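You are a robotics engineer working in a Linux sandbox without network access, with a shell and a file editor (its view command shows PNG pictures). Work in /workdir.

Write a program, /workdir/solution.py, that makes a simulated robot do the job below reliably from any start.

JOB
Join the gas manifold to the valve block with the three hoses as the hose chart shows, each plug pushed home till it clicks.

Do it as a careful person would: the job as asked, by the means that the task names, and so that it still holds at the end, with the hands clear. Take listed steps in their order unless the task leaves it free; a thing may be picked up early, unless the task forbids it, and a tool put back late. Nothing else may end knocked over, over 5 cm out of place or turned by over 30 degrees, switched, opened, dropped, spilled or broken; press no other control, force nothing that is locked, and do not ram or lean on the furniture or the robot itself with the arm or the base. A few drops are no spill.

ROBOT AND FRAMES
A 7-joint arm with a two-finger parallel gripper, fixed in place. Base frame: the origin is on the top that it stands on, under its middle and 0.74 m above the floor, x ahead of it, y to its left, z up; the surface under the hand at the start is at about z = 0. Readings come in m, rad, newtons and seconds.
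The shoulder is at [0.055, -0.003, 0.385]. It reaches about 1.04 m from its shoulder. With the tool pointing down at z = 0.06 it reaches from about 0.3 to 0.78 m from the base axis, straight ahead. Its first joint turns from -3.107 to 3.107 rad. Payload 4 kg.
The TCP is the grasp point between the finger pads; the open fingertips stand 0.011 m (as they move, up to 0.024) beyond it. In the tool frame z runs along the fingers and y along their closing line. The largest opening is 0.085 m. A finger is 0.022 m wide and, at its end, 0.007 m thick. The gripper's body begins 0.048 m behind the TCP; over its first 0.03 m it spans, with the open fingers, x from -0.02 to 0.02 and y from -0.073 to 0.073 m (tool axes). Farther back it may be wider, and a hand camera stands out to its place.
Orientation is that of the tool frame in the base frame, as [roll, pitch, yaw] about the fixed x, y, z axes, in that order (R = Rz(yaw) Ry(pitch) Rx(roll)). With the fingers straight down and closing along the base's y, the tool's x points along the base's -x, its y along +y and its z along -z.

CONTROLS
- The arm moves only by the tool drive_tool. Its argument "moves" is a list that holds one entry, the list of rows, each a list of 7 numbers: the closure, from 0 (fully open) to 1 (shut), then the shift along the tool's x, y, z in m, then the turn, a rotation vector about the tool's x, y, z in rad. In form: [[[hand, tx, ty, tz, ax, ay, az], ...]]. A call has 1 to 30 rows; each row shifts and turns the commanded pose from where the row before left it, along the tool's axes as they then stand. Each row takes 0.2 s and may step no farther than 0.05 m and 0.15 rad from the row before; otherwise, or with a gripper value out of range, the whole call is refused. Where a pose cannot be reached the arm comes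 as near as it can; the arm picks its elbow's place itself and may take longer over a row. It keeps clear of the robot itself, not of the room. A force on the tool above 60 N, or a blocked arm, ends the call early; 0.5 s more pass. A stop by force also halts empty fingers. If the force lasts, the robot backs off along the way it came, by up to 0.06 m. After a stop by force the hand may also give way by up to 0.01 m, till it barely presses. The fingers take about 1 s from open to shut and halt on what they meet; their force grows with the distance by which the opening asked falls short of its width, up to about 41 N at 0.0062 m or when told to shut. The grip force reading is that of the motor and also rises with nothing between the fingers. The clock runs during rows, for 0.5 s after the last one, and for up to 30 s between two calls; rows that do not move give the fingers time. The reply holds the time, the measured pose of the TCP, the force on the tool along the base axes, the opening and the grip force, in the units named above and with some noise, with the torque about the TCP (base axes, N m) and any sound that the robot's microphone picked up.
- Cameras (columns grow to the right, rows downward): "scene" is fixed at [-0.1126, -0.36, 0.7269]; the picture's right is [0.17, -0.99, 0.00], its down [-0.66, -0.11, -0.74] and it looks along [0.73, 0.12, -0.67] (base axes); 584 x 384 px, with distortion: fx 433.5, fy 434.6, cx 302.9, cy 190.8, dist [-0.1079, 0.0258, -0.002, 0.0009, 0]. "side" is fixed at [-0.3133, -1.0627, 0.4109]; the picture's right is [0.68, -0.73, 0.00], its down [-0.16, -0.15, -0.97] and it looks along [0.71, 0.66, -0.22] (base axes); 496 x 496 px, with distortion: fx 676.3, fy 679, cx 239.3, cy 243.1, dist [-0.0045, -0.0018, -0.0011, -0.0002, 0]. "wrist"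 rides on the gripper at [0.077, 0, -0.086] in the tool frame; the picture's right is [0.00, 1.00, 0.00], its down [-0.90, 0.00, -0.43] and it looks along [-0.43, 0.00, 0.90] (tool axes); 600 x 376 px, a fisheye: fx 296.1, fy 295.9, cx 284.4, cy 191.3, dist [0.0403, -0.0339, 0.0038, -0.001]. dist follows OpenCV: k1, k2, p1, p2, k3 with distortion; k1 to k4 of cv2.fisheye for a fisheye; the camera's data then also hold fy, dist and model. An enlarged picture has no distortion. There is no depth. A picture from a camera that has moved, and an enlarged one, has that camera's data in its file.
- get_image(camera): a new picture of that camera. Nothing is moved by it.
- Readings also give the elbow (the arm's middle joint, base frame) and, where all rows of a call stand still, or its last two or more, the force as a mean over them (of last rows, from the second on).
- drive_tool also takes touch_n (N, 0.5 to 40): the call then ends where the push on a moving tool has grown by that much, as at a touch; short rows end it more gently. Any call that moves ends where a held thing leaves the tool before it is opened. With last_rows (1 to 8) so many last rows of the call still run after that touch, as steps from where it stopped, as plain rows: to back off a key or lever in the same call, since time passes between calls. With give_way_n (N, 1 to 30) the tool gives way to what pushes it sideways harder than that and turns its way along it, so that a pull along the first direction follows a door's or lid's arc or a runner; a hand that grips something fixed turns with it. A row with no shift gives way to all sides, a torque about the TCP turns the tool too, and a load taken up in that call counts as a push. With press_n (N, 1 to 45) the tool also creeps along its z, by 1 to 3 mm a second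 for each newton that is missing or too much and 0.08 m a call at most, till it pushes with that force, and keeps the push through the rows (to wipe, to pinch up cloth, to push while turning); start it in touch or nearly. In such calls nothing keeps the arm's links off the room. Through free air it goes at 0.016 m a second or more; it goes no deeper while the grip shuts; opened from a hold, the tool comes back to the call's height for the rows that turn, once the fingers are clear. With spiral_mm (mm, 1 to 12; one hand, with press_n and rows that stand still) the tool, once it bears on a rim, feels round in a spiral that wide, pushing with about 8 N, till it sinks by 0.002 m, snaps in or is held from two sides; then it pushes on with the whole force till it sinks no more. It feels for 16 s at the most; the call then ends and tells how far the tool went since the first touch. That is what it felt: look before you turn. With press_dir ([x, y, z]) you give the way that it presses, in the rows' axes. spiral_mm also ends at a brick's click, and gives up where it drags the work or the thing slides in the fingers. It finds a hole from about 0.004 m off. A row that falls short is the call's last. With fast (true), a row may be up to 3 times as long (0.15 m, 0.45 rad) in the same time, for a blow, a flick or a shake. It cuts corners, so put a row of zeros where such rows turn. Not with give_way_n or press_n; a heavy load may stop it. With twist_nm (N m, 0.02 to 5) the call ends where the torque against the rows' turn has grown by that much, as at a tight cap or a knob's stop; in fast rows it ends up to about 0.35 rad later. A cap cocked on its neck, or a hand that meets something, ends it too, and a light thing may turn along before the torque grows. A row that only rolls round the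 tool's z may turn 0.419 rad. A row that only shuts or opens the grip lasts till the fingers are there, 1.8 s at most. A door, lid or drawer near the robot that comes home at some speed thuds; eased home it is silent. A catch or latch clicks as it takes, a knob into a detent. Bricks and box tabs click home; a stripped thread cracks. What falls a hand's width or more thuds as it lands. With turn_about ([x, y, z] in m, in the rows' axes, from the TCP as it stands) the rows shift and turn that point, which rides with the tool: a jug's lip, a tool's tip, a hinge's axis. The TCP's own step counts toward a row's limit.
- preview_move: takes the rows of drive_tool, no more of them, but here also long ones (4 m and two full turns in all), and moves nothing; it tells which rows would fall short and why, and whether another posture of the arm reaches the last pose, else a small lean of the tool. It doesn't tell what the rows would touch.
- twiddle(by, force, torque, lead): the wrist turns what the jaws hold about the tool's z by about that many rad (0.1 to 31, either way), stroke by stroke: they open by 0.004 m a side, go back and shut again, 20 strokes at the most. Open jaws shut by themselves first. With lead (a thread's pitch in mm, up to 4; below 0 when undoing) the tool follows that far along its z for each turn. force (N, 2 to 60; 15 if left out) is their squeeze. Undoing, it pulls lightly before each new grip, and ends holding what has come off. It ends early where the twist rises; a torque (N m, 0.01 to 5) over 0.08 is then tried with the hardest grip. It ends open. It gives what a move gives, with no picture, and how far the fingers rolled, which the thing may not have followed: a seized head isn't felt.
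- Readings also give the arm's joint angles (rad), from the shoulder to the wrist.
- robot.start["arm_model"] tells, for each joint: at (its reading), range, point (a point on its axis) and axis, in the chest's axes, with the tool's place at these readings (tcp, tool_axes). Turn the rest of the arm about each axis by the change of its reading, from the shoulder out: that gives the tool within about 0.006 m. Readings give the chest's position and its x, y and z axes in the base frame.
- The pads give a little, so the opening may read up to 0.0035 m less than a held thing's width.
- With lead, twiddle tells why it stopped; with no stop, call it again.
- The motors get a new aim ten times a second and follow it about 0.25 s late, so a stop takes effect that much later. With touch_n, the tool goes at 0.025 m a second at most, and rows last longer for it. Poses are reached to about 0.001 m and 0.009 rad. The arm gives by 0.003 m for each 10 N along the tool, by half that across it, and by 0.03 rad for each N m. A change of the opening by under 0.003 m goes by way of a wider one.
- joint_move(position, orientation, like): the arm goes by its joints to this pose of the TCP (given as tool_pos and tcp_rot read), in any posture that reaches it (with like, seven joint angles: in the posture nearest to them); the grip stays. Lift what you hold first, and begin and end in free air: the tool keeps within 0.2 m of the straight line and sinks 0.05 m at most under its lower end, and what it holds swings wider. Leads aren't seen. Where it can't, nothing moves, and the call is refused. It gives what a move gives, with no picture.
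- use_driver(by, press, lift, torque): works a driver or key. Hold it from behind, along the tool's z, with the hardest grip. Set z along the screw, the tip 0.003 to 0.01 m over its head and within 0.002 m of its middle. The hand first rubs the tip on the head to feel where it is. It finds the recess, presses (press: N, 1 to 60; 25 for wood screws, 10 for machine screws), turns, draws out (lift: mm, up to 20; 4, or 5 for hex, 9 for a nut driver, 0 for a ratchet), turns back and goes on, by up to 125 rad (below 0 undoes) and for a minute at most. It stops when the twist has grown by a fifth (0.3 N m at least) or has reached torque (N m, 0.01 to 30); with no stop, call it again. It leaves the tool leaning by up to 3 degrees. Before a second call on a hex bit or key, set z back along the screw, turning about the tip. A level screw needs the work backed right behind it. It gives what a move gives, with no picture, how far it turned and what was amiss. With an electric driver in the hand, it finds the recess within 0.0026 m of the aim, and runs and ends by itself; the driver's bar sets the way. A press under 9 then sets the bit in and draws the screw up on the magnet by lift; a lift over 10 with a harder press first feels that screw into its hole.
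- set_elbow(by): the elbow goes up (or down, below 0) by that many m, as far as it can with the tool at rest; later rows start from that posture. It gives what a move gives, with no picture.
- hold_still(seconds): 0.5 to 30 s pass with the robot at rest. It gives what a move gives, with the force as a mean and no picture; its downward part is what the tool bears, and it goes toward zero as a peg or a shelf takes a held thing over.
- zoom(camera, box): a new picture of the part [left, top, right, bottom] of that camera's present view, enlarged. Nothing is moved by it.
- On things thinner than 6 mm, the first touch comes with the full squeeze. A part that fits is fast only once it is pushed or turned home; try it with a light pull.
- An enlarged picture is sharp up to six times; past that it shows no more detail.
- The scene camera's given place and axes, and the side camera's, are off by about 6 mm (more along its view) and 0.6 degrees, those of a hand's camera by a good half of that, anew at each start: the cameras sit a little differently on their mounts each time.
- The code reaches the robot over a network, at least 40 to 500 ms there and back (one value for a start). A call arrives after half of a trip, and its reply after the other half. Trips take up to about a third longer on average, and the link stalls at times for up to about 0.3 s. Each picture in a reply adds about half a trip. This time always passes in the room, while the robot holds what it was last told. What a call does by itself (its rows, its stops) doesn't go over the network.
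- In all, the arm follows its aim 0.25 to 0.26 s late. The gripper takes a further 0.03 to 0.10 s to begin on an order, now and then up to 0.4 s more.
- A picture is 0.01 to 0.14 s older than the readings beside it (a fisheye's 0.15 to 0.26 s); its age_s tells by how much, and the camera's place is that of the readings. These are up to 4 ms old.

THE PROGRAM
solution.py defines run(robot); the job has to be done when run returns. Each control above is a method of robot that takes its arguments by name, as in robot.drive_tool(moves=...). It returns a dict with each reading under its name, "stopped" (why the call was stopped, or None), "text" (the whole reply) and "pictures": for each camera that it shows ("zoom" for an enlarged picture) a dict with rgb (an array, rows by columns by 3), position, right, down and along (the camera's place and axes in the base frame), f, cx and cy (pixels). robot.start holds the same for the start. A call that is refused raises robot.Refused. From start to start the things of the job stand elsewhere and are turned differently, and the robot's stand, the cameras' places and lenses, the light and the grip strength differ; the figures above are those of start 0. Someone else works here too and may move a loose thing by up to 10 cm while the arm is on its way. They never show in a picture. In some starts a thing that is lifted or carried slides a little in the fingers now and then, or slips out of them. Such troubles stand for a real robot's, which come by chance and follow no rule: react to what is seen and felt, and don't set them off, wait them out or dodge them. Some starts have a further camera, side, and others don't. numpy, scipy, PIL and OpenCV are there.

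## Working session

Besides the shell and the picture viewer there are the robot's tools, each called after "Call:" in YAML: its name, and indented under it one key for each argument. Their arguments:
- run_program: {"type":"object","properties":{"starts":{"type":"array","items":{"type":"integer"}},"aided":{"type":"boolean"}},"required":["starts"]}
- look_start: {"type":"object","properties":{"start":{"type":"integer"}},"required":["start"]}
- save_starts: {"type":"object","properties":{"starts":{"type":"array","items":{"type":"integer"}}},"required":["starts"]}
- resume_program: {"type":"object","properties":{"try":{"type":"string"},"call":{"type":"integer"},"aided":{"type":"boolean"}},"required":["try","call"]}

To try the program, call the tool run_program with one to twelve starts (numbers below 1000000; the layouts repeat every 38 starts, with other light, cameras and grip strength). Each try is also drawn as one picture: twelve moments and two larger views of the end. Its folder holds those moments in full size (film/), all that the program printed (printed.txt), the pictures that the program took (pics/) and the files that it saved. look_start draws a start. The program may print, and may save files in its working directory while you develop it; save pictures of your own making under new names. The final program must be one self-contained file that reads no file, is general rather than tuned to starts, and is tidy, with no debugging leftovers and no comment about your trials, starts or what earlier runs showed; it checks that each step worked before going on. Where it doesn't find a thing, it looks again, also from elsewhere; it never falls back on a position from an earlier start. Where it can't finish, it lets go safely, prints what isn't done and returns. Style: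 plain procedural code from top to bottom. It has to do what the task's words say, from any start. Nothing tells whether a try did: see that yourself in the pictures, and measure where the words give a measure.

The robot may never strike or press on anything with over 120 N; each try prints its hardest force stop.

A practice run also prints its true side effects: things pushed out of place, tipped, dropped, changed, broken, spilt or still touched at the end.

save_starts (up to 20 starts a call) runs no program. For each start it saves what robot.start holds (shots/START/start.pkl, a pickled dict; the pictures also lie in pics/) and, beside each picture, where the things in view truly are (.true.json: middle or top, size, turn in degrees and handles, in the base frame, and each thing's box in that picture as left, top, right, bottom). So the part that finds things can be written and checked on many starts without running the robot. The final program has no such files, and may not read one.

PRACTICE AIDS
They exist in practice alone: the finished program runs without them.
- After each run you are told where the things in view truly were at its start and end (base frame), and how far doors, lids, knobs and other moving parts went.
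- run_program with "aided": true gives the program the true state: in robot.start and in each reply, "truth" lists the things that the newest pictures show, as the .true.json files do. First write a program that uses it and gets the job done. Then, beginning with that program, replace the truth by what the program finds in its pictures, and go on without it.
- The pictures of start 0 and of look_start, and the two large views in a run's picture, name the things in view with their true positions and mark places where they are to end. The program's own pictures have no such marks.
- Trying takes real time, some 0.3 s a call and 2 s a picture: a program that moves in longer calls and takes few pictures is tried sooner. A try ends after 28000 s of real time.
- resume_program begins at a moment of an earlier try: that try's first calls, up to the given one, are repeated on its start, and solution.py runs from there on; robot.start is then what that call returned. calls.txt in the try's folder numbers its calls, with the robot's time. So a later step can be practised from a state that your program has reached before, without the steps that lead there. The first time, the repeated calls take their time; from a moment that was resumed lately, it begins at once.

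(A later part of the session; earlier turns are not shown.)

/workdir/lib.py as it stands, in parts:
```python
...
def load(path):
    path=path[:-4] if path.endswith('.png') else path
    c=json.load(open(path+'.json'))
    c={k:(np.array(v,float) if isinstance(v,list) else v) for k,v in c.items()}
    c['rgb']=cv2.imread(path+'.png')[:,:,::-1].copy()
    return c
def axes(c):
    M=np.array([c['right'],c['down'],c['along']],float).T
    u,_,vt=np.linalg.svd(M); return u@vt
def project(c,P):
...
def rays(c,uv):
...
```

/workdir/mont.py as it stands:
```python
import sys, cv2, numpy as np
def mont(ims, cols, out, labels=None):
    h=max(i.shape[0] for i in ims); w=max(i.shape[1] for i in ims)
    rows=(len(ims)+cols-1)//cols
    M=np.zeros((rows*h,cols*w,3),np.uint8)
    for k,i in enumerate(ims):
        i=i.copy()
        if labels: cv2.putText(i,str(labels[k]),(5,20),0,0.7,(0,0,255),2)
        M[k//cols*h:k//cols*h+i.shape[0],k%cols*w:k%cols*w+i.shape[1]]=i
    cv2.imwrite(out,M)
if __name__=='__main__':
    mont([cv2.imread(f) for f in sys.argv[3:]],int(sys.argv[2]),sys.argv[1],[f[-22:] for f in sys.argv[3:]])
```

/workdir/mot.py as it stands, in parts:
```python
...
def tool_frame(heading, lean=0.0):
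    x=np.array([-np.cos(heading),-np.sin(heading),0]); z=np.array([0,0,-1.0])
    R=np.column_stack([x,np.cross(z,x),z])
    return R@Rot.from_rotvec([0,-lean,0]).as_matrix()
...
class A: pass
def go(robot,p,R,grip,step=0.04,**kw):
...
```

View /workdir/v/a.png

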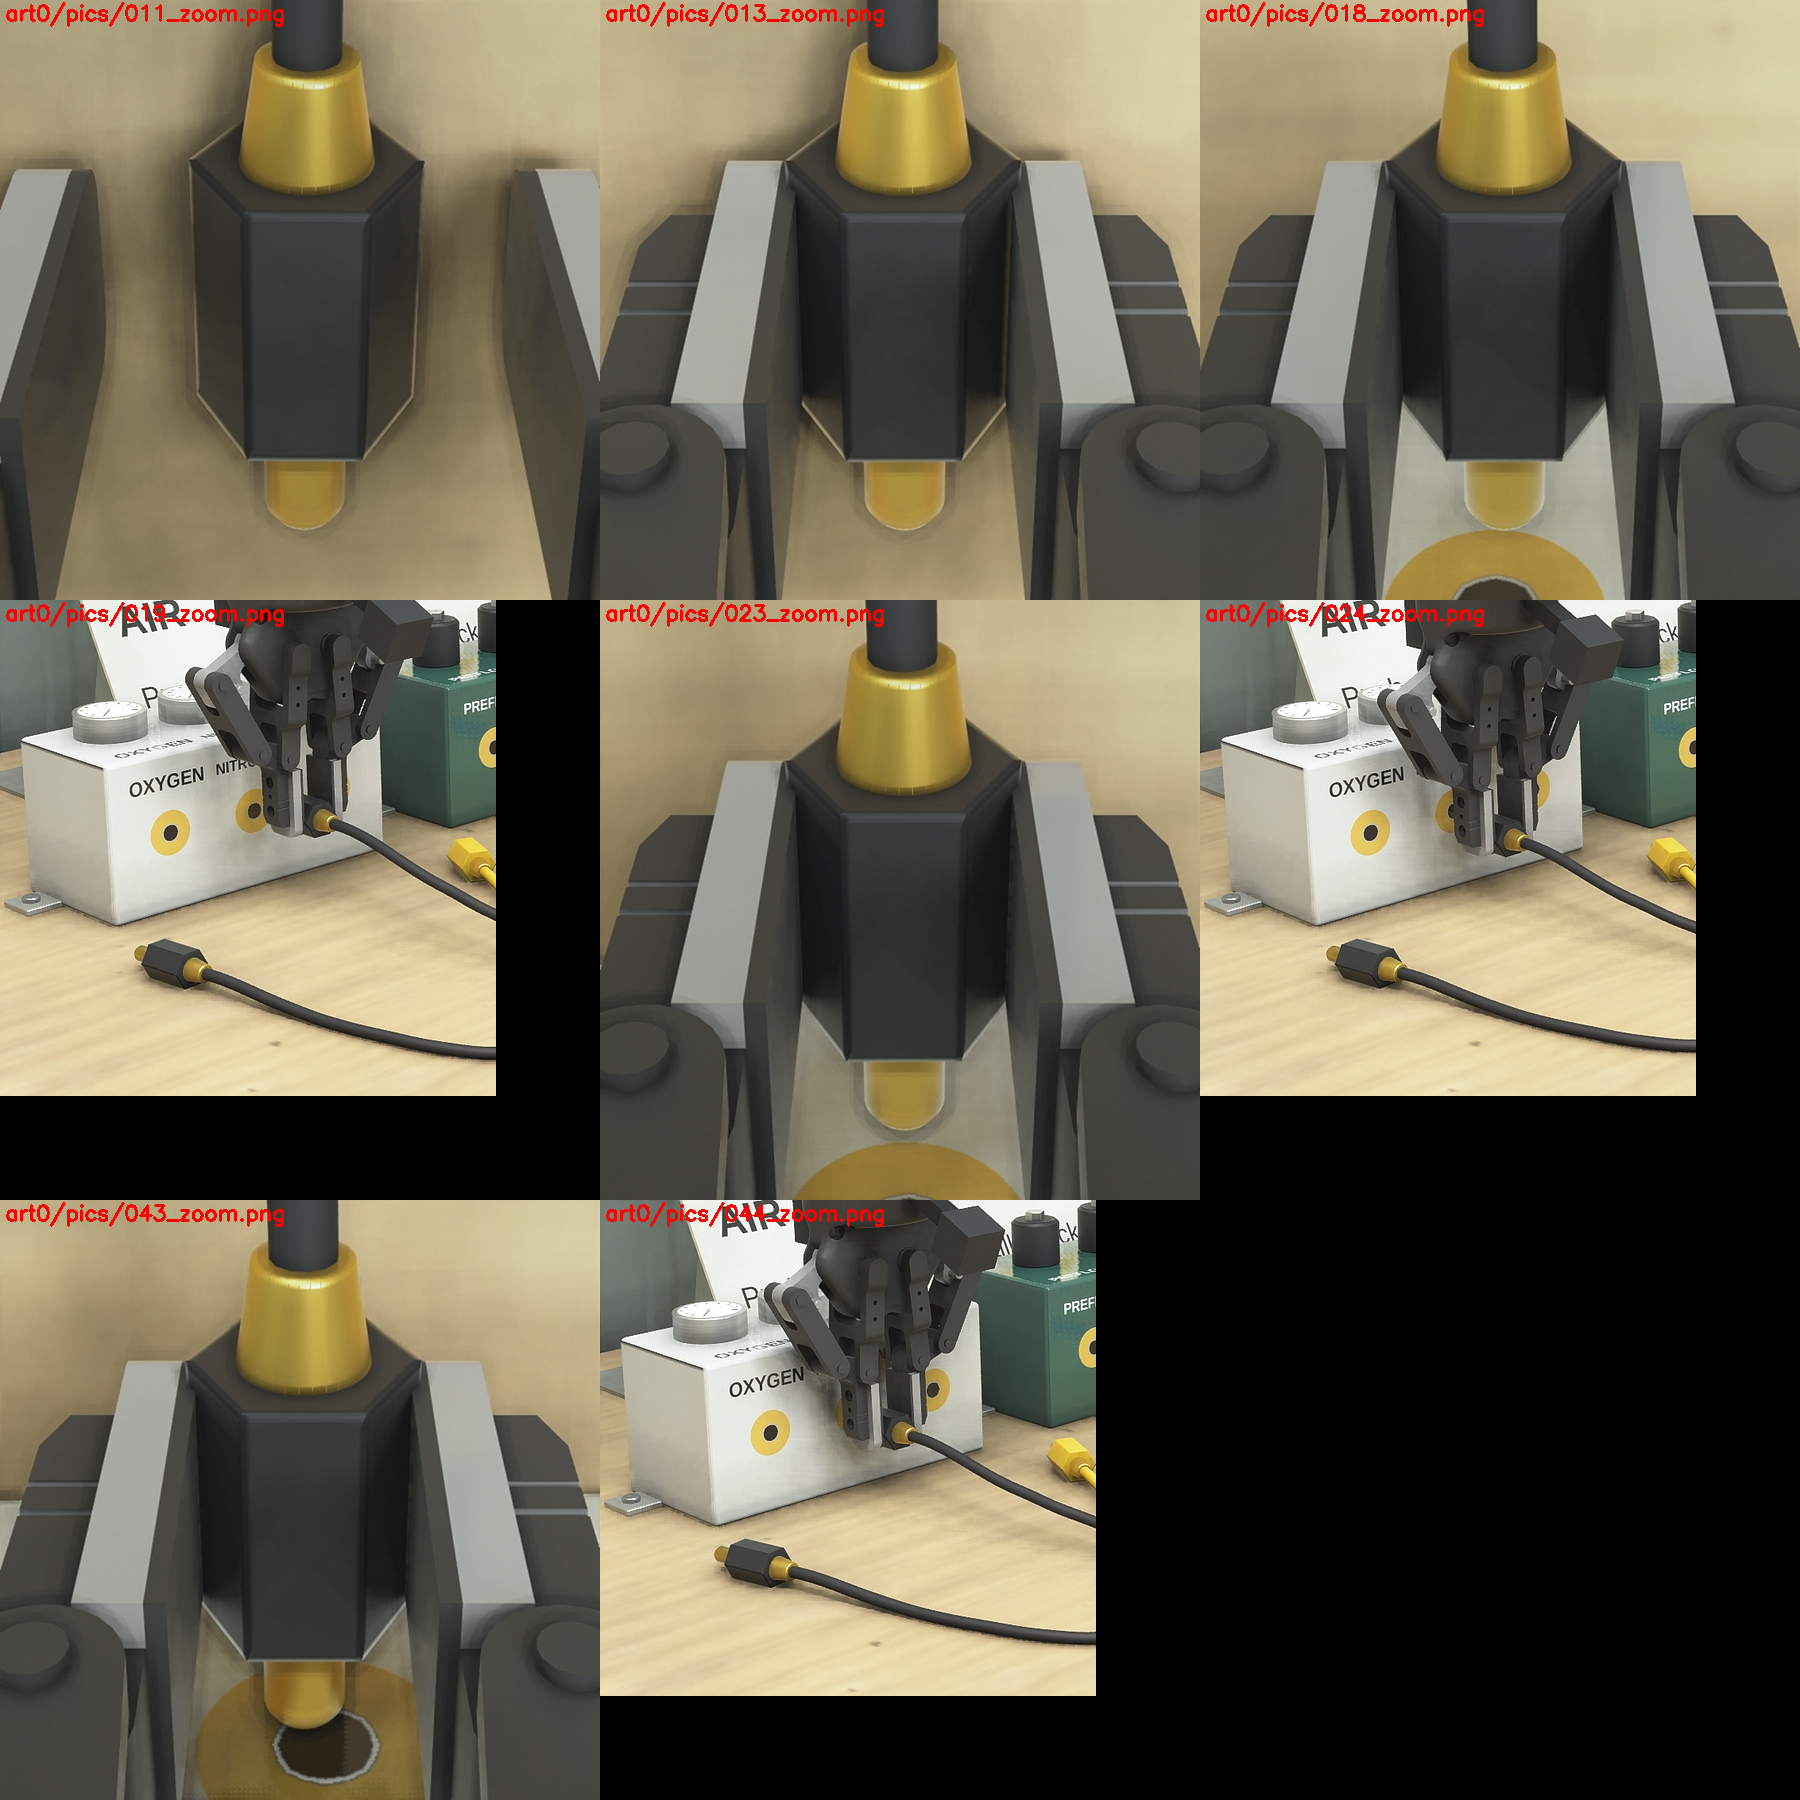

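```bash
cd /workdir; cat > m2.py <<'E'
from lib import *
from scipy.optimize import least_squares
np.set_printoptions(precision=4,suppress=True,linewidth=150)
def holes(c):
    a=cv2.GaussianBlur(c['rgb'].astype(np.float32),(0,0),0.7)
    ring=((a[...,2]<0.45*a[...,0])&(a[...,0]>60)).astype(np.uint8)
    cs,h=cv2.findContours(ring,cv2.RETR_CCOMP,cv2.CHAIN_APPROX_NONE)
    out=[]
    for k,q in enumerate(cs):
        if h[0][k][3]>=0 and len(q)>12:
            m=cv2.moments(q); par=cv2.contourArea(cs[h[0][k][3]])
            if m['m00']>15 and 0.08<m['m00']/par<0.3: out.append((np.array([m['m10'],m['m01']])/m['m00'],q[:,0],cs[h[0][k][3]][:,0]))
    return out
X=np.array([0.335,0.39,0.445,0.57,0.625,0.68]); S=np.c_[X,-0.081+0*X,0.042+0*X]
obs=[]
for f in sorted(glob.glob('runs/003_start0/pics/*_[wz]*.png'))[:-2]:
    c=load(f)
    for uv,inn,out in holes(c):
        d=np.linalg.norm(project(c,S)-uv,axis=1); k=d.argmin()
        if d[k]<0.07*c['f']: obs.append((c,k,uv,f[-13:],inn,out))
def fix(c,p):
    M=axes(c); M2=M@Rot.from_rotvec(p[3:6]).as_matrix()
    return dict(c,position=c['position']+M@p[:3],right=M2[:,0],down=M2[:,1],along=M2[:,2])
def res(p):
    P=p[6:].reshape(6,3)
    return np.concatenate([(project(fix(c,p),P[k])[0]-uv) for c,k,uv,*_ in obs]+[p[:3]/0.004*0.3,p[3:6]/0.006*0.3])
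r=least_squares(res,np.r_[np.zeros(6),S.ravel()],loss='soft_l1',f_scale=0.5,x_scale=0.001)
print(r.x[:3]*1000,np.degrees(r.x[3:6])); print(r.x[6:].reshape(6,3))
for o,e in zip(obs,r.fun[:-6].reshape(-1,2)):
    c=fix(o[0],r.x); P=r.x[6:].reshape(6,3)[o[1]]
    def rad(uv):
        d=rays(c,uv); Q=c['position']+d*((P[1]-c['position'][1])/d[:,1])[:,None]; return np.median(np.linalg.norm(Q-P,axis=1)).round(4)
    print(o[3],o[1],e.round(2),rad(o[4]),rad(o[5]))
np.save('he0.npy',r.x)
E
python3 m2.py; cat runs/004_start0/calls.txt | sed -n 14,24p;  python3 - <<'E'
import json,glob
print(sorted(set(t['centre'][2] for f in glob.glob('/workdir/shots/*/pics/*.true.json') for t in json.load(open(f))['things'] if 'plug' in t['name'])))
for f in sorted(glob.glob('/workdir/shots/*/pics/*scene.true.json')):
    for t in json.load(open(f))['things']:
        if 'plug' in t['name'] and (t['centre'][2]!=0.009 or t['tilt']!=90): print(f[15:17],t['name'],t['centre'],t['tilt'],t['size'])
E
```

```text
[-0.0172 -0.8512  0.7138] [ 0.0105 -0.2802 -0.0669]
[[ 0.3358 -0.0815  0.0395]
 [ 0.3912 -0.0815  0.0395]
 [ 0.4431 -0.0899  0.047 ]
 [ 0.5708 -0.0818  0.0396]
 [ 0.626  -0.0818  0.0397]
 [ 0.68   -0.081   0.042 ]]
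/006_zoom.png 0 [-0.12  0.05] 0.0062 0.0116
/006_zoom.png 1 [-0.19 -0.01] 0.0061 0.0117
/006_zoom.png 2 [0. 0.] 0.0058 0.011
/009_zoom.png 0 [ 0.08 -0.04] 0.0058 0.012
/009_zoom.png 1 [0.13 0.01] 0.0058 0.0121
/012_zoom.png 3 [-0.1   0.03] 0.0058 0.012
/012_zoom.png 4 [-0.05 -0.01] 0.0058 0.012
/016_zoom.png 3 [ 0.15 -0.05] 0.0062 0.0117
/016_zoom.png 4 [0.08 0.02] 0.0062 0.0117
14 16.4 s get_image
15 16.7 s zoom
16 17.1 s zoom
17 17.4 s get_image
18 18.8 s drive_tool
19 19.9 s drive_tool
20 20.1 s zoom
21 20.4 s zoom
22 21.9 s drive_tool
23 23.2 s drive_tool
24 24.5 s drive_tool
[0.009, 0.01]
11 yellow plug [0.389, -0.039, 0.009] 88 [0.018, 0.021, 0.05]
13 black plug [0.269, 0.366, 0.009] 88 [0.018, 0.021, 0.05]
15 blue plug [0.595, -0.362, 0.009] 89 [0.018, 0.021, 0.05]
18 blue plug [0.684, 0.067, 0.01] 87 [0.018, 0.021, 0.05]
18 blue plug [0.763, 0.071, 0.01] 87 [0.018, 0.021, 0.05]
23 yellow plug [0.617, -0.029, 0.009] 89 [0.018, 0.021, 0.05]
24 blue plug [0.616, -0.023, 0.01] 85 [0.018, 0.021, 0.05]
24 blue plug [0.718, -0.009, 0.01] 87 [0.018, 0.021, 0.05]
26 black plug [0.368, -0.096, 0.009] 88 [0.018, 0.021, 0.05]
29 yellow plug [0.653, 0.057, 0.01] 87 [0.018, 0.021, 0.05]
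32 black plug [0.418, 0.329, 0.01] 87 [0.018, 0.021, 0.05]
4/ black plug [0.498, -0.193, 0.009] 91 [0.018, 0.021, 0.05]
4/ yellow plug [0.446, -0.144, 0.01] 87 [0.018, 0.021, 0.05]
7/ yellow plug [0.559, 0.382, 0.009] 88 [0.018, 0.021, 0.05]
```

```bash
cd /workdir; cat mot.py > solution.py; cat >> solution.py <<'E'
def view(robot,target,heading,down,dist,box):
    lean=np.radians(64.5)-down
    R=tool_frame(heading,lean)
    along=R@np.array([-0.4305,0,0.9026])
    p=np.array(target)-along*dist-R@np.array([0.077,0,-0.086])
    go(robot,p,R,0)
    A.last=robot.drive_tool(moves=[[[0,0,0,0,0,0,0]]])
    robot.zoom(camera='wrist',box=box)
def run(robot):
    A.last=robot.start
    H=np.pi/2; d=np.radians
    B=[164,70,404,310]
    for t,h,dn,di in [(0.39,0,50,0.17),(0.39,40,50,0.17),(0.39,-40,50,0.17),(0.39,0,30,0.22),(0.39,0,65,0.22),(0.625,0,50,0.17),(0.625,-40,45,0.19),(0.625,35,45,0.19)]:
        view(robot,[t,-0.087,0.045],H+d(h),d(dn),di,B)
    go(robot,[0.3,-0.17,0.12],tool_frame(H),0)
    for h,dn,di in [(0,64,0.17),(60,64,0.17),(-60,64,0.17),(0,45,0.2),(0,88,0.2)]:
        view(robot,[0.278,-0.167,0.009],H+d(h),d(dn),di,[224,130,344,250])
E
```

```text
(no output)
```

Call:
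run_program:
  starts: [0]

```text
start 0: the program ran to its end; ended at 49 s after 40 calls; force stops 0; side effects: none; picture: runs/005_start0/film.png
truly, at the start (base frame, m): blue hose middle [0.746, -0.274, 0.004]; blue plug middle [0.703, -0.136, 0.009], turned -3.0 degrees; blue plug middle [0.803, -0.141, 0.009], turned -3.0 degrees; black hose middle [0.323, -0.304, 0.004]; black plug middle [0.278, -0.167, 0.009], turned -2.0 degrees; black plug middle [0.378, -0.171, 0.009], turned -2.0 degrees; yellow hose middle [0.481, -0.294, 0.004]; yellow plug middle [0.487, -0.15, 0.009], turned -23.0 degrees; yellow plug middle [0.579, -0.188, 0.009], turned -23.0 degrees
truly, at the end (base frame, m): blue hose middle [0.746, -0.274, 0.004]; blue plug middle [0.703, -0.136, 0.009], turned -3.0 degrees; blue plug middle [0.803, -0.141, 0.009], turned -3.0 degrees; black hose middle [0.323, -0.304, 0.004]; black plug middle [0.278, -0.167, 0.009], turned -2.0 degrees; black plug middle [0.378, -0.171, 0.009], turned -2.0 degrees; yellow hose middle [0.481, -0.294, 0.004]; yellow plug middle [0.487, -0.15, 0.009], turned -23.0 degrees; yellow plug middle [0.579, -0.188, 0.009], turned -23.0 degrees; hose chart middle [0.601, 0.127, 0.161], turned -2.0 degrees
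go [ 0.39   -0.1002  0.1112] err [ 3.4  0.1 -1.7] [-0.12 -0.09  0.37] None [0.9, -0.5, 0.5] 0.0854 [-0.77, 0.754, -0.393, 2.086, 0.089, 0.459, -1.187] 3.0 []
go [ 0.3985 -0.0971  0.1112] err [-2.2  0.9  1.3] [0.14 0.   0.07] None [-0.2, 0.5, 0.0] 0.0854 [-0.724, 0.813, -0.497, 1.951, 0.347, 0.7, -0.84] 6.0 []
go [ 0.3815 -0.0971  0.1112] err [-0.6 -1.1  1.7] [-0.11  0.14 -0.4 ] None [0.1, 0.5, -0.6] 0.0854 [-0.778, 0.681, -0.339, 2.295, -0.236, 0.15, -1.529] 10.0 []
go [ 0.39   -0.1654  0.1277] err [-0.1 -0.5 -0.4] [-0.29 -0.08  0.05] None [0.1, -0.6, -1.1] 0.0854 [-1.19, 0.986, -0.627, 1.751, 0.082, 0.927, -0.932] 13.2 []
go [ 0.39   -0.1037  0.1577] err [2.4 1.7 1.3] [ 0.33  0.09 -0.41] None [0.5, 0.2, 0.0] 0.0854 [-0.489, 0.538, -0.253, 2.157, 0.29, 0.478, -1.567] 16.2 []
go [ 0.625  -0.1002  0.1112] err [-2.  -0.  -1.9] [-0.    0.09  0.41] None [0.3, -0.1, -0.7] 0.0854 [-0.525, 1.051, -0.442, 1.274, 0.169, 0.946, -1.391] 19.4 []
go [ 0.6038 -0.1123  0.124 ] err [ 0.4 -0.8  2.2] [ 0.13  0.   -0.03] None [1.2, 0.5, 0.6] 0.0854 [-0.593, 0.89, -0.347, 1.597, -0.103, 0.578, -1.803] 22.6 []
go [ 0.644  -0.1141  0.124 ] err [-1.   0.1  0.3] [0.03 0.13 0.03] None [1.3, -0.1, 0.9] 0.0854 [-0.48, 1.236, -0.557, 0.82, 0.297, 1.422, -0.838] 26.6 []
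go [ 0.3  -0.17  0.12] err [ 0.4 -0.2 -4.4] [-0.06 -0.49  0.22] None [-1.4, 0.3, -0.2] 0.0854 [-0.737, 0.6, -0.148, 2.36, 0.421, 0.195, -1.363] 30.4 []
go [ 0.278  -0.1638  0.0765] err [ 0.8 -1.2  1.7] [-0.1   0.32 -0.18] None [0.7, 0.9, -0.4] 0.0854 [-0.66, 0.717, -0.009, 2.424, 0.45, 0.007, -1.37] 31.6 []
go [ 0.2752 -0.1654  0.0765] err [-1.6  1.   0.6] [ 0.21 -0.04  0.2 ] None [1.4, -0.2, -0.8] 0.0854 [-0.661, 0.721, 0.002, 2.435, 0.939, -0.003, -0.798] 35.1 []
go [ 0.2808 -0.1654  0.0765] err [0.6 0.2 0.8] [-0.27 -0.17 -0.  ] None [0.0, -0.1, -0.4] 0.0854 [-0.665, 0.721, -0.016, 2.435, -0.192, -0.023, -1.773] 40.1 []
go [ 0.278  -0.2071  0.0951] err [-0.9 -0.5 -1.1] [ 0.1   0.3  -0.02] None [0.1, 0.1, -0.9] 0.0854 [-1.321, 0.853, -0.515, 2.075, 0.321, 0.592, -0.956] 43.9 []
go [ 0.278  -0.1377  0.0993] err [  1.1 -22.7  -0.6] [13.99  0.03 -0.02] None [0.4, -1.3, -0.4] 0.0854 [-0.246, 0.668, 0.302, 2.531, 0.326, -0.119, -1.419] 47.2 []
```

```bash
cd /workdir; d=$(ls -d runs/* | tail -1); python3 mont.py v/a.png 5 $(ls $d/pics/*zoom.png); python3 -c "
import cv2; a=cv2.imread('v/a.png'); cv2.imwrite('v/a.png',cv2.resize(a,None,fx=0.55,fy=0.55,interpolation=cv2.INTER_AREA))"
sed -i "s#sorted(glob.glob('runs/003_start0/pics/\*_\[wz\]\*.png'))\[:-2\]#sorted(glob.glob('runs/003_start0/pics/*_z*.png'))[:-2]+sorted(glob.glob('$d/pics/*_z*.png'))#" m2.py; python3 m2.py
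```

```text
[ 0.5886  4.4648 -3.0153] [ 0.2311 -0.1728  0.0797]
[[ 0.3351 -0.0805  0.0456]
 [ 0.3902 -0.0808  0.0457]
 [ 0.4452 -0.081   0.0457]
 [ 0.5702 -0.081   0.0458]
 [ 0.6253 -0.0811  0.0458]
 [ 0.6804 -0.0813  0.0458]]
/006_zoom.png 0 [-0.33 -0.01] 0.0062 0.0116
/006_zoom.png 1 [-0.25 -0.14] 0.0061 0.0116
/006_zoom.png 2 [-0.12 -0.11] 0.0062 0.0115
/009_zoom.png 0 [ 0.37 -0.09] 0.0058 0.012
/009_zoom.png 1 [0.62 0.07] 0.0057 0.012
/012_zoom.png 3 [-0.01  0.03] 0.0058 0.012
/012_zoom.png 4 [-0.21  0.03] 0.0058 0.0119
/016_zoom.png 3 [-0.06 -0.15] 0.0062 0.0117
/016_zoom.png 4 [-0.25 -0.09] 0.0062 0.0117
/003_zoom.png 0 [-0.    0.03] 0.0059 0.0119
/003_zoom.png 1 [ 0.27 -0.26] 0.0059 0.012
/003_zoom.png 2 [ 0.72 -0.26] 0.0059 0.012
/007_zoom.png 1 [-0.54 -0.01] 0.006 0.0118
/007_zoom.png 2 [-0.29 -0.1 ] 0.0058 0.012
/010_zoom.png 2 [-0.22  0.36] 0.0063 0.0117
/010_zoom.png 1 [-0.31  0.19] 0.006 0.0119
/010_zoom.png 0 [-0.02  0.1 ] 0.0059 0.012
/014_zoom.png 0 [-0.02 -0.03] 0.0059 0.0118
/014_zoom.png 1 [0.19 0.08] 0.0059 0.0119
/014_zoom.png 2 [0.35 0.12] 0.0059 0.0119
/021_zoom.png 3 [-0.32  0.42] 0.0058 0.0119
/021_zoom.png 4 [-0.04  0.48] 0.0058 0.0119
/021_zoom.png 5 [-0.04  0.52] 0.0058 0.0119
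/025_zoom.png 5 [ 0.02 -0.05] 0.0063 0.0117
/025_zoom.png 4 [ 0.11 -0.36] 0.006 0.0119
/025_zoom.png 3 [-0.02 -0.45] 0.0059 0.0122
/028_zoom.png 3 [0.19 0.16] 0.0062 0.0118
/028_zoom.png 4 [ 0.27 -0.06] 0.006 0.0119
/028_zoom.png 5 [ 0.16 -0.36] 0.0058 0.0121
```

View /workdir/v/a.png

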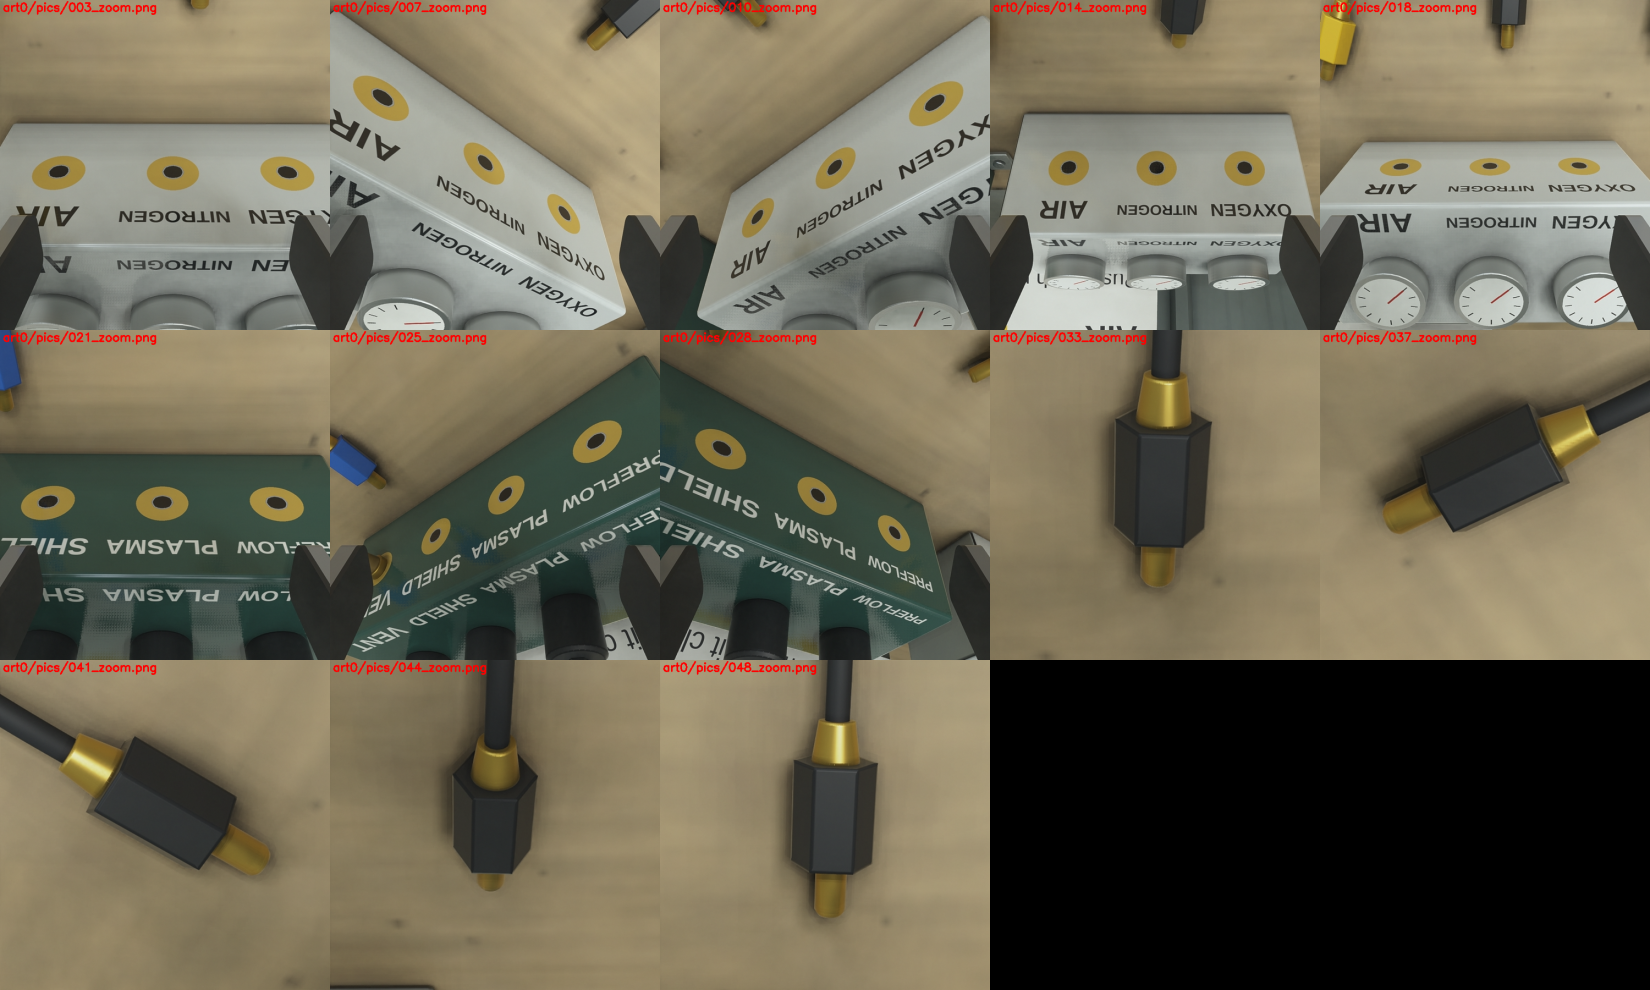

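```bash
cd /workdir; cat > mot.py <<'E'
import numpy as np, pickle
from scipy.spatial.transform import Rotation as Rot
def tool_frame(heading, lean=0.0):
    x=np.array([-np.cos(heading),-np.sin(heading),0]); z=np.array([0,0,-1.0])
    R=np.column_stack([x,np.cross(z,x),z])
    return R@Rot.from_rotvec([0,-lean,0]).as_matrix()
def pose(r):
    return np.array(r['tool_pos'],float), Rot.from_euler('xyz',r['tcp_rot']).as_matrix()
def rows_to(p0,R0,p1,R1,grip,step=0.04,turn=0.14):
    rv=Rot.from_matrix(R0.T@R1).as_rotvec()
    n=int(max(1,np.ceil(np.linalg.norm(p1-p0)/step),np.ceil(np.linalg.norm(rv)/turn)))
    rows=[];R=R0
    for i in range(n):
        rows.append([grip,*(R.T@(p1-p0)/n),*(rv/n)]); R=R@Rot.from_rotvec(rv/n).as_matrix()
    return [[float(v) for v in r] for r in rows]
class A: pass
def go(robot,p,R,grip,step=0.04,quiet=False,**kw):
    p=np.array(p,float)
    rows=rows_to(*pose(A.last),p,R,grip,step)+[[grip,0,0,0,0,0,0]]
    for i in range(0,len(rows),30):
        A.last=robot.drive_tool(moves=[rows[i:i+30]],**kw)
    p1,R1=pose(A.last)
    if not quiet or A.last['stopped']: print('go',p.round(4),'err',((p1-p)*1000).round(1),np.degrees(Rot.from_matrix(R1@R.T).as_rotvec()).round(2),A.last['stopped'],A.last['force'],A.last['finger_gap'],A.last['time_s'])
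    return A.last
def show(r,tag=''):
    print(tag,r['time_s'],r['tool_pos'],r['tcp_rot'],r['force'],r['finger_gap'],[l for l in r['text'].split('\n') if l.split(':')[0] not in ('time_s','tool_pos','tcp_rot','force','wrist_torque','finger_gap','grip_force','joint angles','elbow','chest position','chest axes') and not l.startswith('joints allow')])
def rows(robot,rs,tag='',**kw):
    A.last=robot.drive_tool(moves=[rs],**kw); show(A.last,tag); return A.last
def plugs(robot):
    r=robot.get_image(camera='scene')
    for t in r['truth']:
        if 'plug' in t['name']: print('   ',t['name'],t['centre'],t['yaw'],t['tilt'])
E
cat mot.py > solution.py; cat >> solution.py <<'E'
def run(robot):
    A.last=robot.start
    R=tool_frame(np.pi/2,0)
    for i in range(4): go(robot,[0.3898,-0.111,0.0624],R,1)
    robot.zoom(camera='wrist',box=[224,190,344,310])
    for i in range(22):
        r=rows(robot,[[1,-0.0015,0,0,0,0,0],[1,0,0,0,0,0,0],[1,0,0,0,0,0,0]],'push')
        if abs(r['force'][1])>30: break
    print(r.keys())
    robot.zoom(camera='wrist',box=[224,190,344,310])
    robot.zoom(camera='side',box=[30,230,180,380])
    for i in range(14):
        r=rows(robot,[[1,0.0015,0,0,0,0,0],[1,0,0,0,0,0,0],[1,0,0,0,0,0,0]],'pull')
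        if r['force'][1]>8: break
    rows(robot,[[1,-0.002,0,0,0,0,0]],'ease')
    rows(robot,[[0.6,0,0,0,0,0,0]],'open')
    rows(robot,[[0.6,0,0,-0.03,0,0,0]]*3,'up')
    robot.zoom(camera='side',box=[30,230,180,380])
    plugs(robot)
E
```

```text
(no output)
```

Call:
resume_program:
  try: "runs/004_start0"
  call: 19
  aided: true

```text
start 0: the program ran to its end; ended at 78 s after 48 calls; force stops 0; side effects: none; picture: runs/006_start0/film.png
truly, at the start (base frame, m): blue hose middle [0.746, -0.274, 0.004]; blue plug middle [0.703, -0.136, 0.009], turned -3.0 degrees; blue plug middle [0.803, -0.141, 0.009], turned -3.0 degrees; black hose middle [0.323, -0.304, 0.004]; black plug middle [0.278, -0.167, 0.009], turned -2.0 degrees; black plug middle [0.378, -0.171, 0.009], turned -2.0 degrees; yellow hose middle [0.481, -0.294, 0.004]; yellow plug middle [0.487, -0.15, 0.009], turned -23.0 degrees; yellow plug middle [0.579, -0.188, 0.009], turned -23.0 degrees
truly, at the end (base frame, m): blue hose middle [0.746, -0.274, 0.004]; blue plug middle [0.703, -0.136, 0.009], turned -3.0 degrees; blue plug middle [0.803, -0.141, 0.009], turned -3.0 degrees; black hose middle [0.36, -0.252, 0.015]; black plug middle [0.267, -0.153, 0.009], turned 16.0 degrees; black plug middle [0.39, -0.093, 0.045], turned 0.0 degrees; yellow hose middle [0.481, -0.294, 0.004]; yellow plug middle [0.487, -0.15, 0.009], turned -23.0 degrees; yellow plug middle [0.579, -0.188, 0.009], turned -23.0 degrees; hose chart middle [0.601, 0.127, 0.161], turned -2.0 degrees
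 'tool_pos', 'tcp_rot', 'force', 'mean force', 'wrist_torque', 'finger_gap', 'grip_force', 'joint angles', 'elbow', "joints allow a turn about the tool's z of", 'chest position', 'chest axes', 'truth', 'pictures'])
pull 55.9 [0.3901, -0.0948, 0.0617] [3.136, 0.011, -1.574] [-4.8, -30.7, -4.9] 0.0208 ['mean force: [-4.19, -30.92, -2.93]']
pull 57.3 [0.3901, -0.0948, 0.0617] [3.136, 0.012, -1.572] [-3.7, -29.2, -1.8] 0.0208 ['mean force: [-4.2, -28.89, -3.56]']
pull 58.6 [0.3901, -0.0948, 0.0617] [3.136, 0.012, -1.572] [-2.9, -27.6, -1.6] 0.0208 ['mean force: [-2.89, -26.88, -3.65]']
pull 59.9 [0.3901, -0.0948, 0.0617] [3.136, 0.011, -1.572] [-2.9, -21.6, -3.8] 0.0208 ['mean force: [-3.09, -22.9, -2.89]']
pull 61.2 [0.3901, -0.0948, 0.0618] [3.137, 0.009, -1.573] [-1.6, -22.2, -3.0] 0.0208 ['mean force: [-1.8, -22.1, -3.1]']
pull 62.6 [0.3901, -0.0949, 0.0618] [3.137, 0.009, -1.573] [-4.0, -19.3, -2.7] 0.0208 ['mean force: [-3.73, -18.53, -2.66]']
pull 63.9 [0.3901, -0.0949, 0.0618] [3.135, 0.007, -1.573] [-0.6, -15.7, -2.2] 0.0208 ['mean force: [-1.87, -14.13, -2.19]']
pull 65.2 [0.3902, -0.095, 0.0619] [3.133, 0.005, -1.573] [-1.8, -9.7, 0.0] 0.0208 ['mean force: [-2.71, -10.41, -2.39]']
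pull 66.6 [0.3901, -0.095, 0.0619] [3.134, 0.003, -1.573] [-0.3, -6.2, 0.8] 0.0208 ['mean force: [-0.87, -7.93, -2.17]']
pull 67.9 [0.3901, -0.0951, 0.0619] [3.138, 0.001, -1.572] [-2.3, -5.9, -1.4] 0.0208 ['mean force: [-1.74, -5.2, -2.27]']
pull 69.2 [0.3901, -0.0951, 0.0619] [3.136, 0.001, -1.572] [-2.0, -1.8, -3.0] 0.0208 ['mean force: [-1.8, -1.6, -2.1]']
pull 70.6 [0.3902, -0.0951, 0.0619] [3.135, 0.002, -1.571] [-2.7, 0.9, -2.4] 0.0208 ['mean force: [-2.27, 0.4, -2.29]']
pull 71.9 [0.3902, -0.0951, 0.0619] [3.135, 0.003, -1.567] [-2.5, 4.3, -2.1] 0.0208 ['mean force: [-2.38, 4.38, -1.93]']
pull 73.2 [0.3903, -0.0952, 0.0618] [3.133, 0.005, -1.566] [-2.9, 6.0, -2.1] 0.0208 ['mean force: [-2.82, 5.93, -2.27]']
ease 74.2 [0.3903, -0.0952, 0.0619] [3.135, 0.005, -1.567] [-3.3, 4.1, -2.5] 0.0208 []
open 75.7 [0.3904, -0.0952, 0.0619] [3.135, 0.005, -1.566] [0.2, -0.7, 0.0] 0.0338 ['mean force: [-0.31, -0.36, -0.12]']
up 77.0 [0.3919, -0.0986, 0.1565] [3.141, 0.002, -1.571] [0.5, -0.2, -0.4] 0.0338 []
    blue plug [0.703, -0.136, 0.009] -3.0 90
    blue plug [0.803, -0.141, 0.009] -3.0 90
    black plug [0.267, -0.153, 0.009] 16.0 90
    black plug [0.39, -0.093, 0.045] 0.0 90
    yellow plug [0.487, -0.15, 0.009] -23.0 90
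    yellow plug [0.579, -0.188, 0.009] -23.0 90
```

```bash
cd /workdir; d=$(ls -d runs/* | tail -1); cat $d/printed.txt | cut -c1-330; python3 mont.py v/a.png 4 $(ls $d/pics/*zoom.png | tail -4)
```

```text
go [ 0.3898 -0.111   0.0624] err [-0.4  0.6 -0.4] [-0.   -0.02 -0.18] None [-0.3, -0.1, -1.7] 0.0204 21.0
go [ 0.3898 -0.111   0.0624] err [ 0.6 -0.2  0.7] [-0.   -0.02 -0.18] None [0.4, 0.3, -0.5] 0.0204 22.1
go [ 0.3898 -0.111   0.0624] err [-0.4 -0.3 -0.3] [-0.    0.02  0.27] None [0.5, 0.0, 0.0] 0.0204 23.3
go [ 0.3898 -0.111   0.0624] err [-0.2 -0.3  0.7] [ 0.    0.03 -0.18] None [-0.5, 0.0, -0.3] 0.0204 24.4
push 26.1 [0.3904, -0.1097, 0.0617] [3.141, 0.0, -1.574] [-0.5, -0.5, -0.9] 0.0204 ['mean force: [0.23, -0.02, -0.48]']
push 27.4 [0.3913, -0.1083, 0.0632] [3.141, 0.0, -1.574] [0.7, -0.7, -0.1] 0.0204 ['mean force: [0.11, -0.38, -0.2]']
push 28.7 [0.3908, -0.1068, 0.0629] [3.141, 0.0, -1.574] [-0.5, 0.3, -0.8] 0.0204 ['mean force: [0.07, 0.11, -0.36]']
push 30.1 [0.3908, -0.1055, 0.0623] [3.139, -0.002, -1.574] [-1.4, -1.7, -0.6] 0.0204 ['mean force: [-0.94, -2.04, -1.19]']
push 31.4 [0.3901, -0.1036, 0.0619] [3.138, -0.002, -1.573] [-2.0, -1.8, -0.2] 0.0204 ['mean force: [-2.5, -1.83, -0.46]']
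push 32.7 [0.3901, -0.1027, 0.0621] [3.137, -0.004, -1.573] [-3.6, -2.7, -1.9] 0.0204 ['mean force: [-2.88, -3.03, -2.11]']
push 34.0 [0.3901, -0.102, 0.0619] [3.138, -0.004, -1.573] [-3.5, -4.4, 0.4] 0.0204 ['mean force: [-3.67, -4.73, 0.06]']
push 35.4 [0.3902, -0.1005, 0.0619] [3.137, -0.002, -1.573] [-3.7, -3.0, 0.7] 0.0204 ['mean force: [-3.14, -3.2, 0.79]']
push 36.7 [0.3903, -0.0996, 0.0619] [3.137, -0.002, -1.573] [-2.3, -3.3, -0.6] 0.0204 ['mean force: [-3.27, -3.88, 1.03]']
push 38.0 [0.3902, -0.0992, 0.0619] [3.138, -0.004, -1.574] [-3.2, -5.7, 0.6] 0.0204 ['mean force: [-3.21, -4.82, 0.61]']
push 39.4 [0.3901, -0.0981, 0.0619] [3.138, -0.005, -1.576] [-3.1, -7.8, 0.3] 0.0204 ['mean force: [-2.77, -7.25, 0.28]']
push 40.7 [0.3901, -0.0978, 0.062] [3.138, -0.009, -1.576] [-1.6, -8.5, -1.2] 0.0204 ['mean force: [-2.58, -8.45, -2.0]']
push 42.0 [0.39, -0.0974, 0.0619] [3.138, -0.011, -1.576] [-2.9, -8.8, -2.1] 0.0204 ['mean force: [-2.78, -9.66, -2.31]']
push 43.3 [0.39, -0.0964, 0.0622] [3.136, -0.013, -1.577] [-4.9, -12.2, -2.5] 0.0204 ['mean force: [-3.55, -12.57, -2.34]']
push 44.7 [0.39, -0.0953, 0.062] [3.136, -0.006, -1.574] [-4.1, -13.8, -2.5] 0.0208 ['mean force: [-3.38, -13.38, -2.23]']
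push 46.0 [0.39, -0.0953, 0.062] [3.136, -0.004, -1.574] [-3.4, -15.8, -2.7] 0.0208 ['mean force: [-3.59, -16.09, -2.49]']
push 47.3 [0.39, -0.0952, 0.0619] [3.136, -0.002, -1.574] [-2.9, -18.6, -1.6] 0.0208 ['mean force: [-3.23, -17.86, -2.09]']
push 48.6 [0.39, -0.0951, 0.0619] [3.136, 0.002, -1.576] [-4.2, -21.8, -2.9] 0.0208 ['mean force: [-3.49, -21.46, -3.13]']
push 50.0 [0.39, -0.0951, 0.0619] [3.136, 0.002, -1.576] [-5.0, -25.0, -1.2] 0.0208 ['mean force: [-4.48, -24.11, -2.84]']
push 51.3 [0.39, -0.095, 0.0618] [3.136, 0.003, -1.576] [-4.3, -26.9, -0.7] 0.0208 ['mean force: [-4.46, -26.61, -3.04]']
push 52.6 [0.39, -0.095, 0.0618] [3.136, 0.005, -1.576] [-4.6, -30.0, 1.0] 0.0208 ['mean force: [-5.91, -30.4, -0.44]']
push 54.0 [0.3901, -0.0949, 0.0618] [3.136, 0.009, -1.574] [-6.0, -32.4, -3.3] 0.0208 ['mean force: [-5.77, -32.87, -0.52]']
dict_keys(['stopped', 'text', 'time_s', 'tool_pos', 'tcp_rot', 'force', 'mean force', 'wrist_torque', 'finger_gap', 'grip_force', 'joint angles', 'elbow', "joints allow a turn about the tool's z of", 'chest position', 'chest axes', 'truth', 'pictures'])
pull 55.9 [0.3901, -0.0948, 0.0617] [3.136, 0.011, -1.574] [-4.8, -30.7, -4.9] 0.0208 ['mean force: [-4.19, -30.92, -2.93]']
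pull 57.3 [0.3901, -0.0948, 0.0617] [3.136, 0.012, -1.572] [-3.7, -29.2, -1.8] 0.0208 ['mean force: [-4.2, -28.89, -3.56]']
pull 58.6 [0.3901, -0.0948, 0.0617] [3.136, 0.012, -1.572] [-2.9, -27.6, -1.6] 0.0208 ['mean force: [-2.89, -26.88, -3.65]']
pull 59.9 [0.3901, -0.0948, 0.0617] [3.136, 0.011, -1.572] [-2.9, -21.6, -3.8] 0.0208 ['mean force: [-3.09, -22.9, -2.89]']
pull 61.2 [0.3901, -0.0948, 0.0618] [3.137, 0.009, -1.573] [-1.6, -22.2, -3.0] 0.0208 ['mean force: [-1.8, -22.1, -3.1]']
pull 62.6 [0.3901, -0.0949, 0.0618] [3.137, 0.009, -1.573] [-4.0, -19.3, -2.7] 0.0208 ['mean force: [-3.73, -18.53, -2.66]']
pull 63.9 [0.3901, -0.0949, 0.0618] [3.135, 0.007, -1.573] [-0.6, -15.7, -2.2] 0.0208 ['mean force: [-1.87, -14.13, -2.19]']
pull 65.2 [0.3902, -0.095, 0.0619] [3.133, 0.005, -1.573] [-1.8, -9.7, 0.0] 0.0208 ['mean force: [-2.71, -10.41, -2.39]']
pull 66.6 [0.3901, -0.095, 0.0619] [3.134, 0.003, -1.573] [-0.3, -6.2, 0.8] 0.0208 ['mean force: [-0.87, -7.93, -2.17]']
pull 67.9 [0.3901, -0.0951, 0.0619] [3.138, 0.001, -1.572] [-2.3, -5.9, -1.4] 0.0208 ['mean force: [-1.74, -5.2, -2.27]']
pull 69.2 [0.3901, -0.0951, 0.0619] [3.136, 0.001, -1.572] [-2.0, -1.8, -3.0] 0.0208 ['mean force: [-1.8, -1.6, -2.1]']
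pull 70.6 [0.3902, -0.0951, 0.0619] [3.135, 0.002, -1.571] [-2.7, 0.9, -2.4] 0.0208 ['mean force: [-2.27, 0.4, -2.29]']
pull 71.9 [0.3902, -0.0951, 0.0619] [3.135, 0.003, -1.567] [-2.5, 4.3, -2.1] 0.0208 ['mean force: [-2.38, 4.38, -1.93]']
pull 73.2 [0.3903, -0.0952, 0.0618] [3.133, 0.005, -1.566] [-2.9, 6.0, -2.1] 0.0208 ['mean force: [-2.82, 5.93, -2.27]']
ease 74.2 [0.3903, -0.0952, 0.0619] [3.135, 0.005, -1.567] [-3.3, 4.1, -2.5] 0.0208 []
open 75.7 [0.3904, -0.0952, 0.0619] [3.135, 0.005, -1.566] [0.2, -0.7, 0.0] 0.0338 ['mean force: [-0.31, -0.36, -0.12]']
up 77.0 [0.3919, -0.0986, 0.1565] [3.141, 0.002, -1.571] [0.5, -0.2, -0.4] 0.0338 []
    blue plug [0.703, -0.136, 0.009] -3.0 90
    blue plug [0.803, -0.141, 0.009] -3.0 90
    black plug [0.267, -0.153, 0.009] 16.0 90
    black plug [0.39, -0.093, 0.045] 0.0 90
    yellow plug [0.487, -0.15, 0.009] -23.0 90
    yellow plug [0.579, -0.188, 0.009] -23.0 90
```

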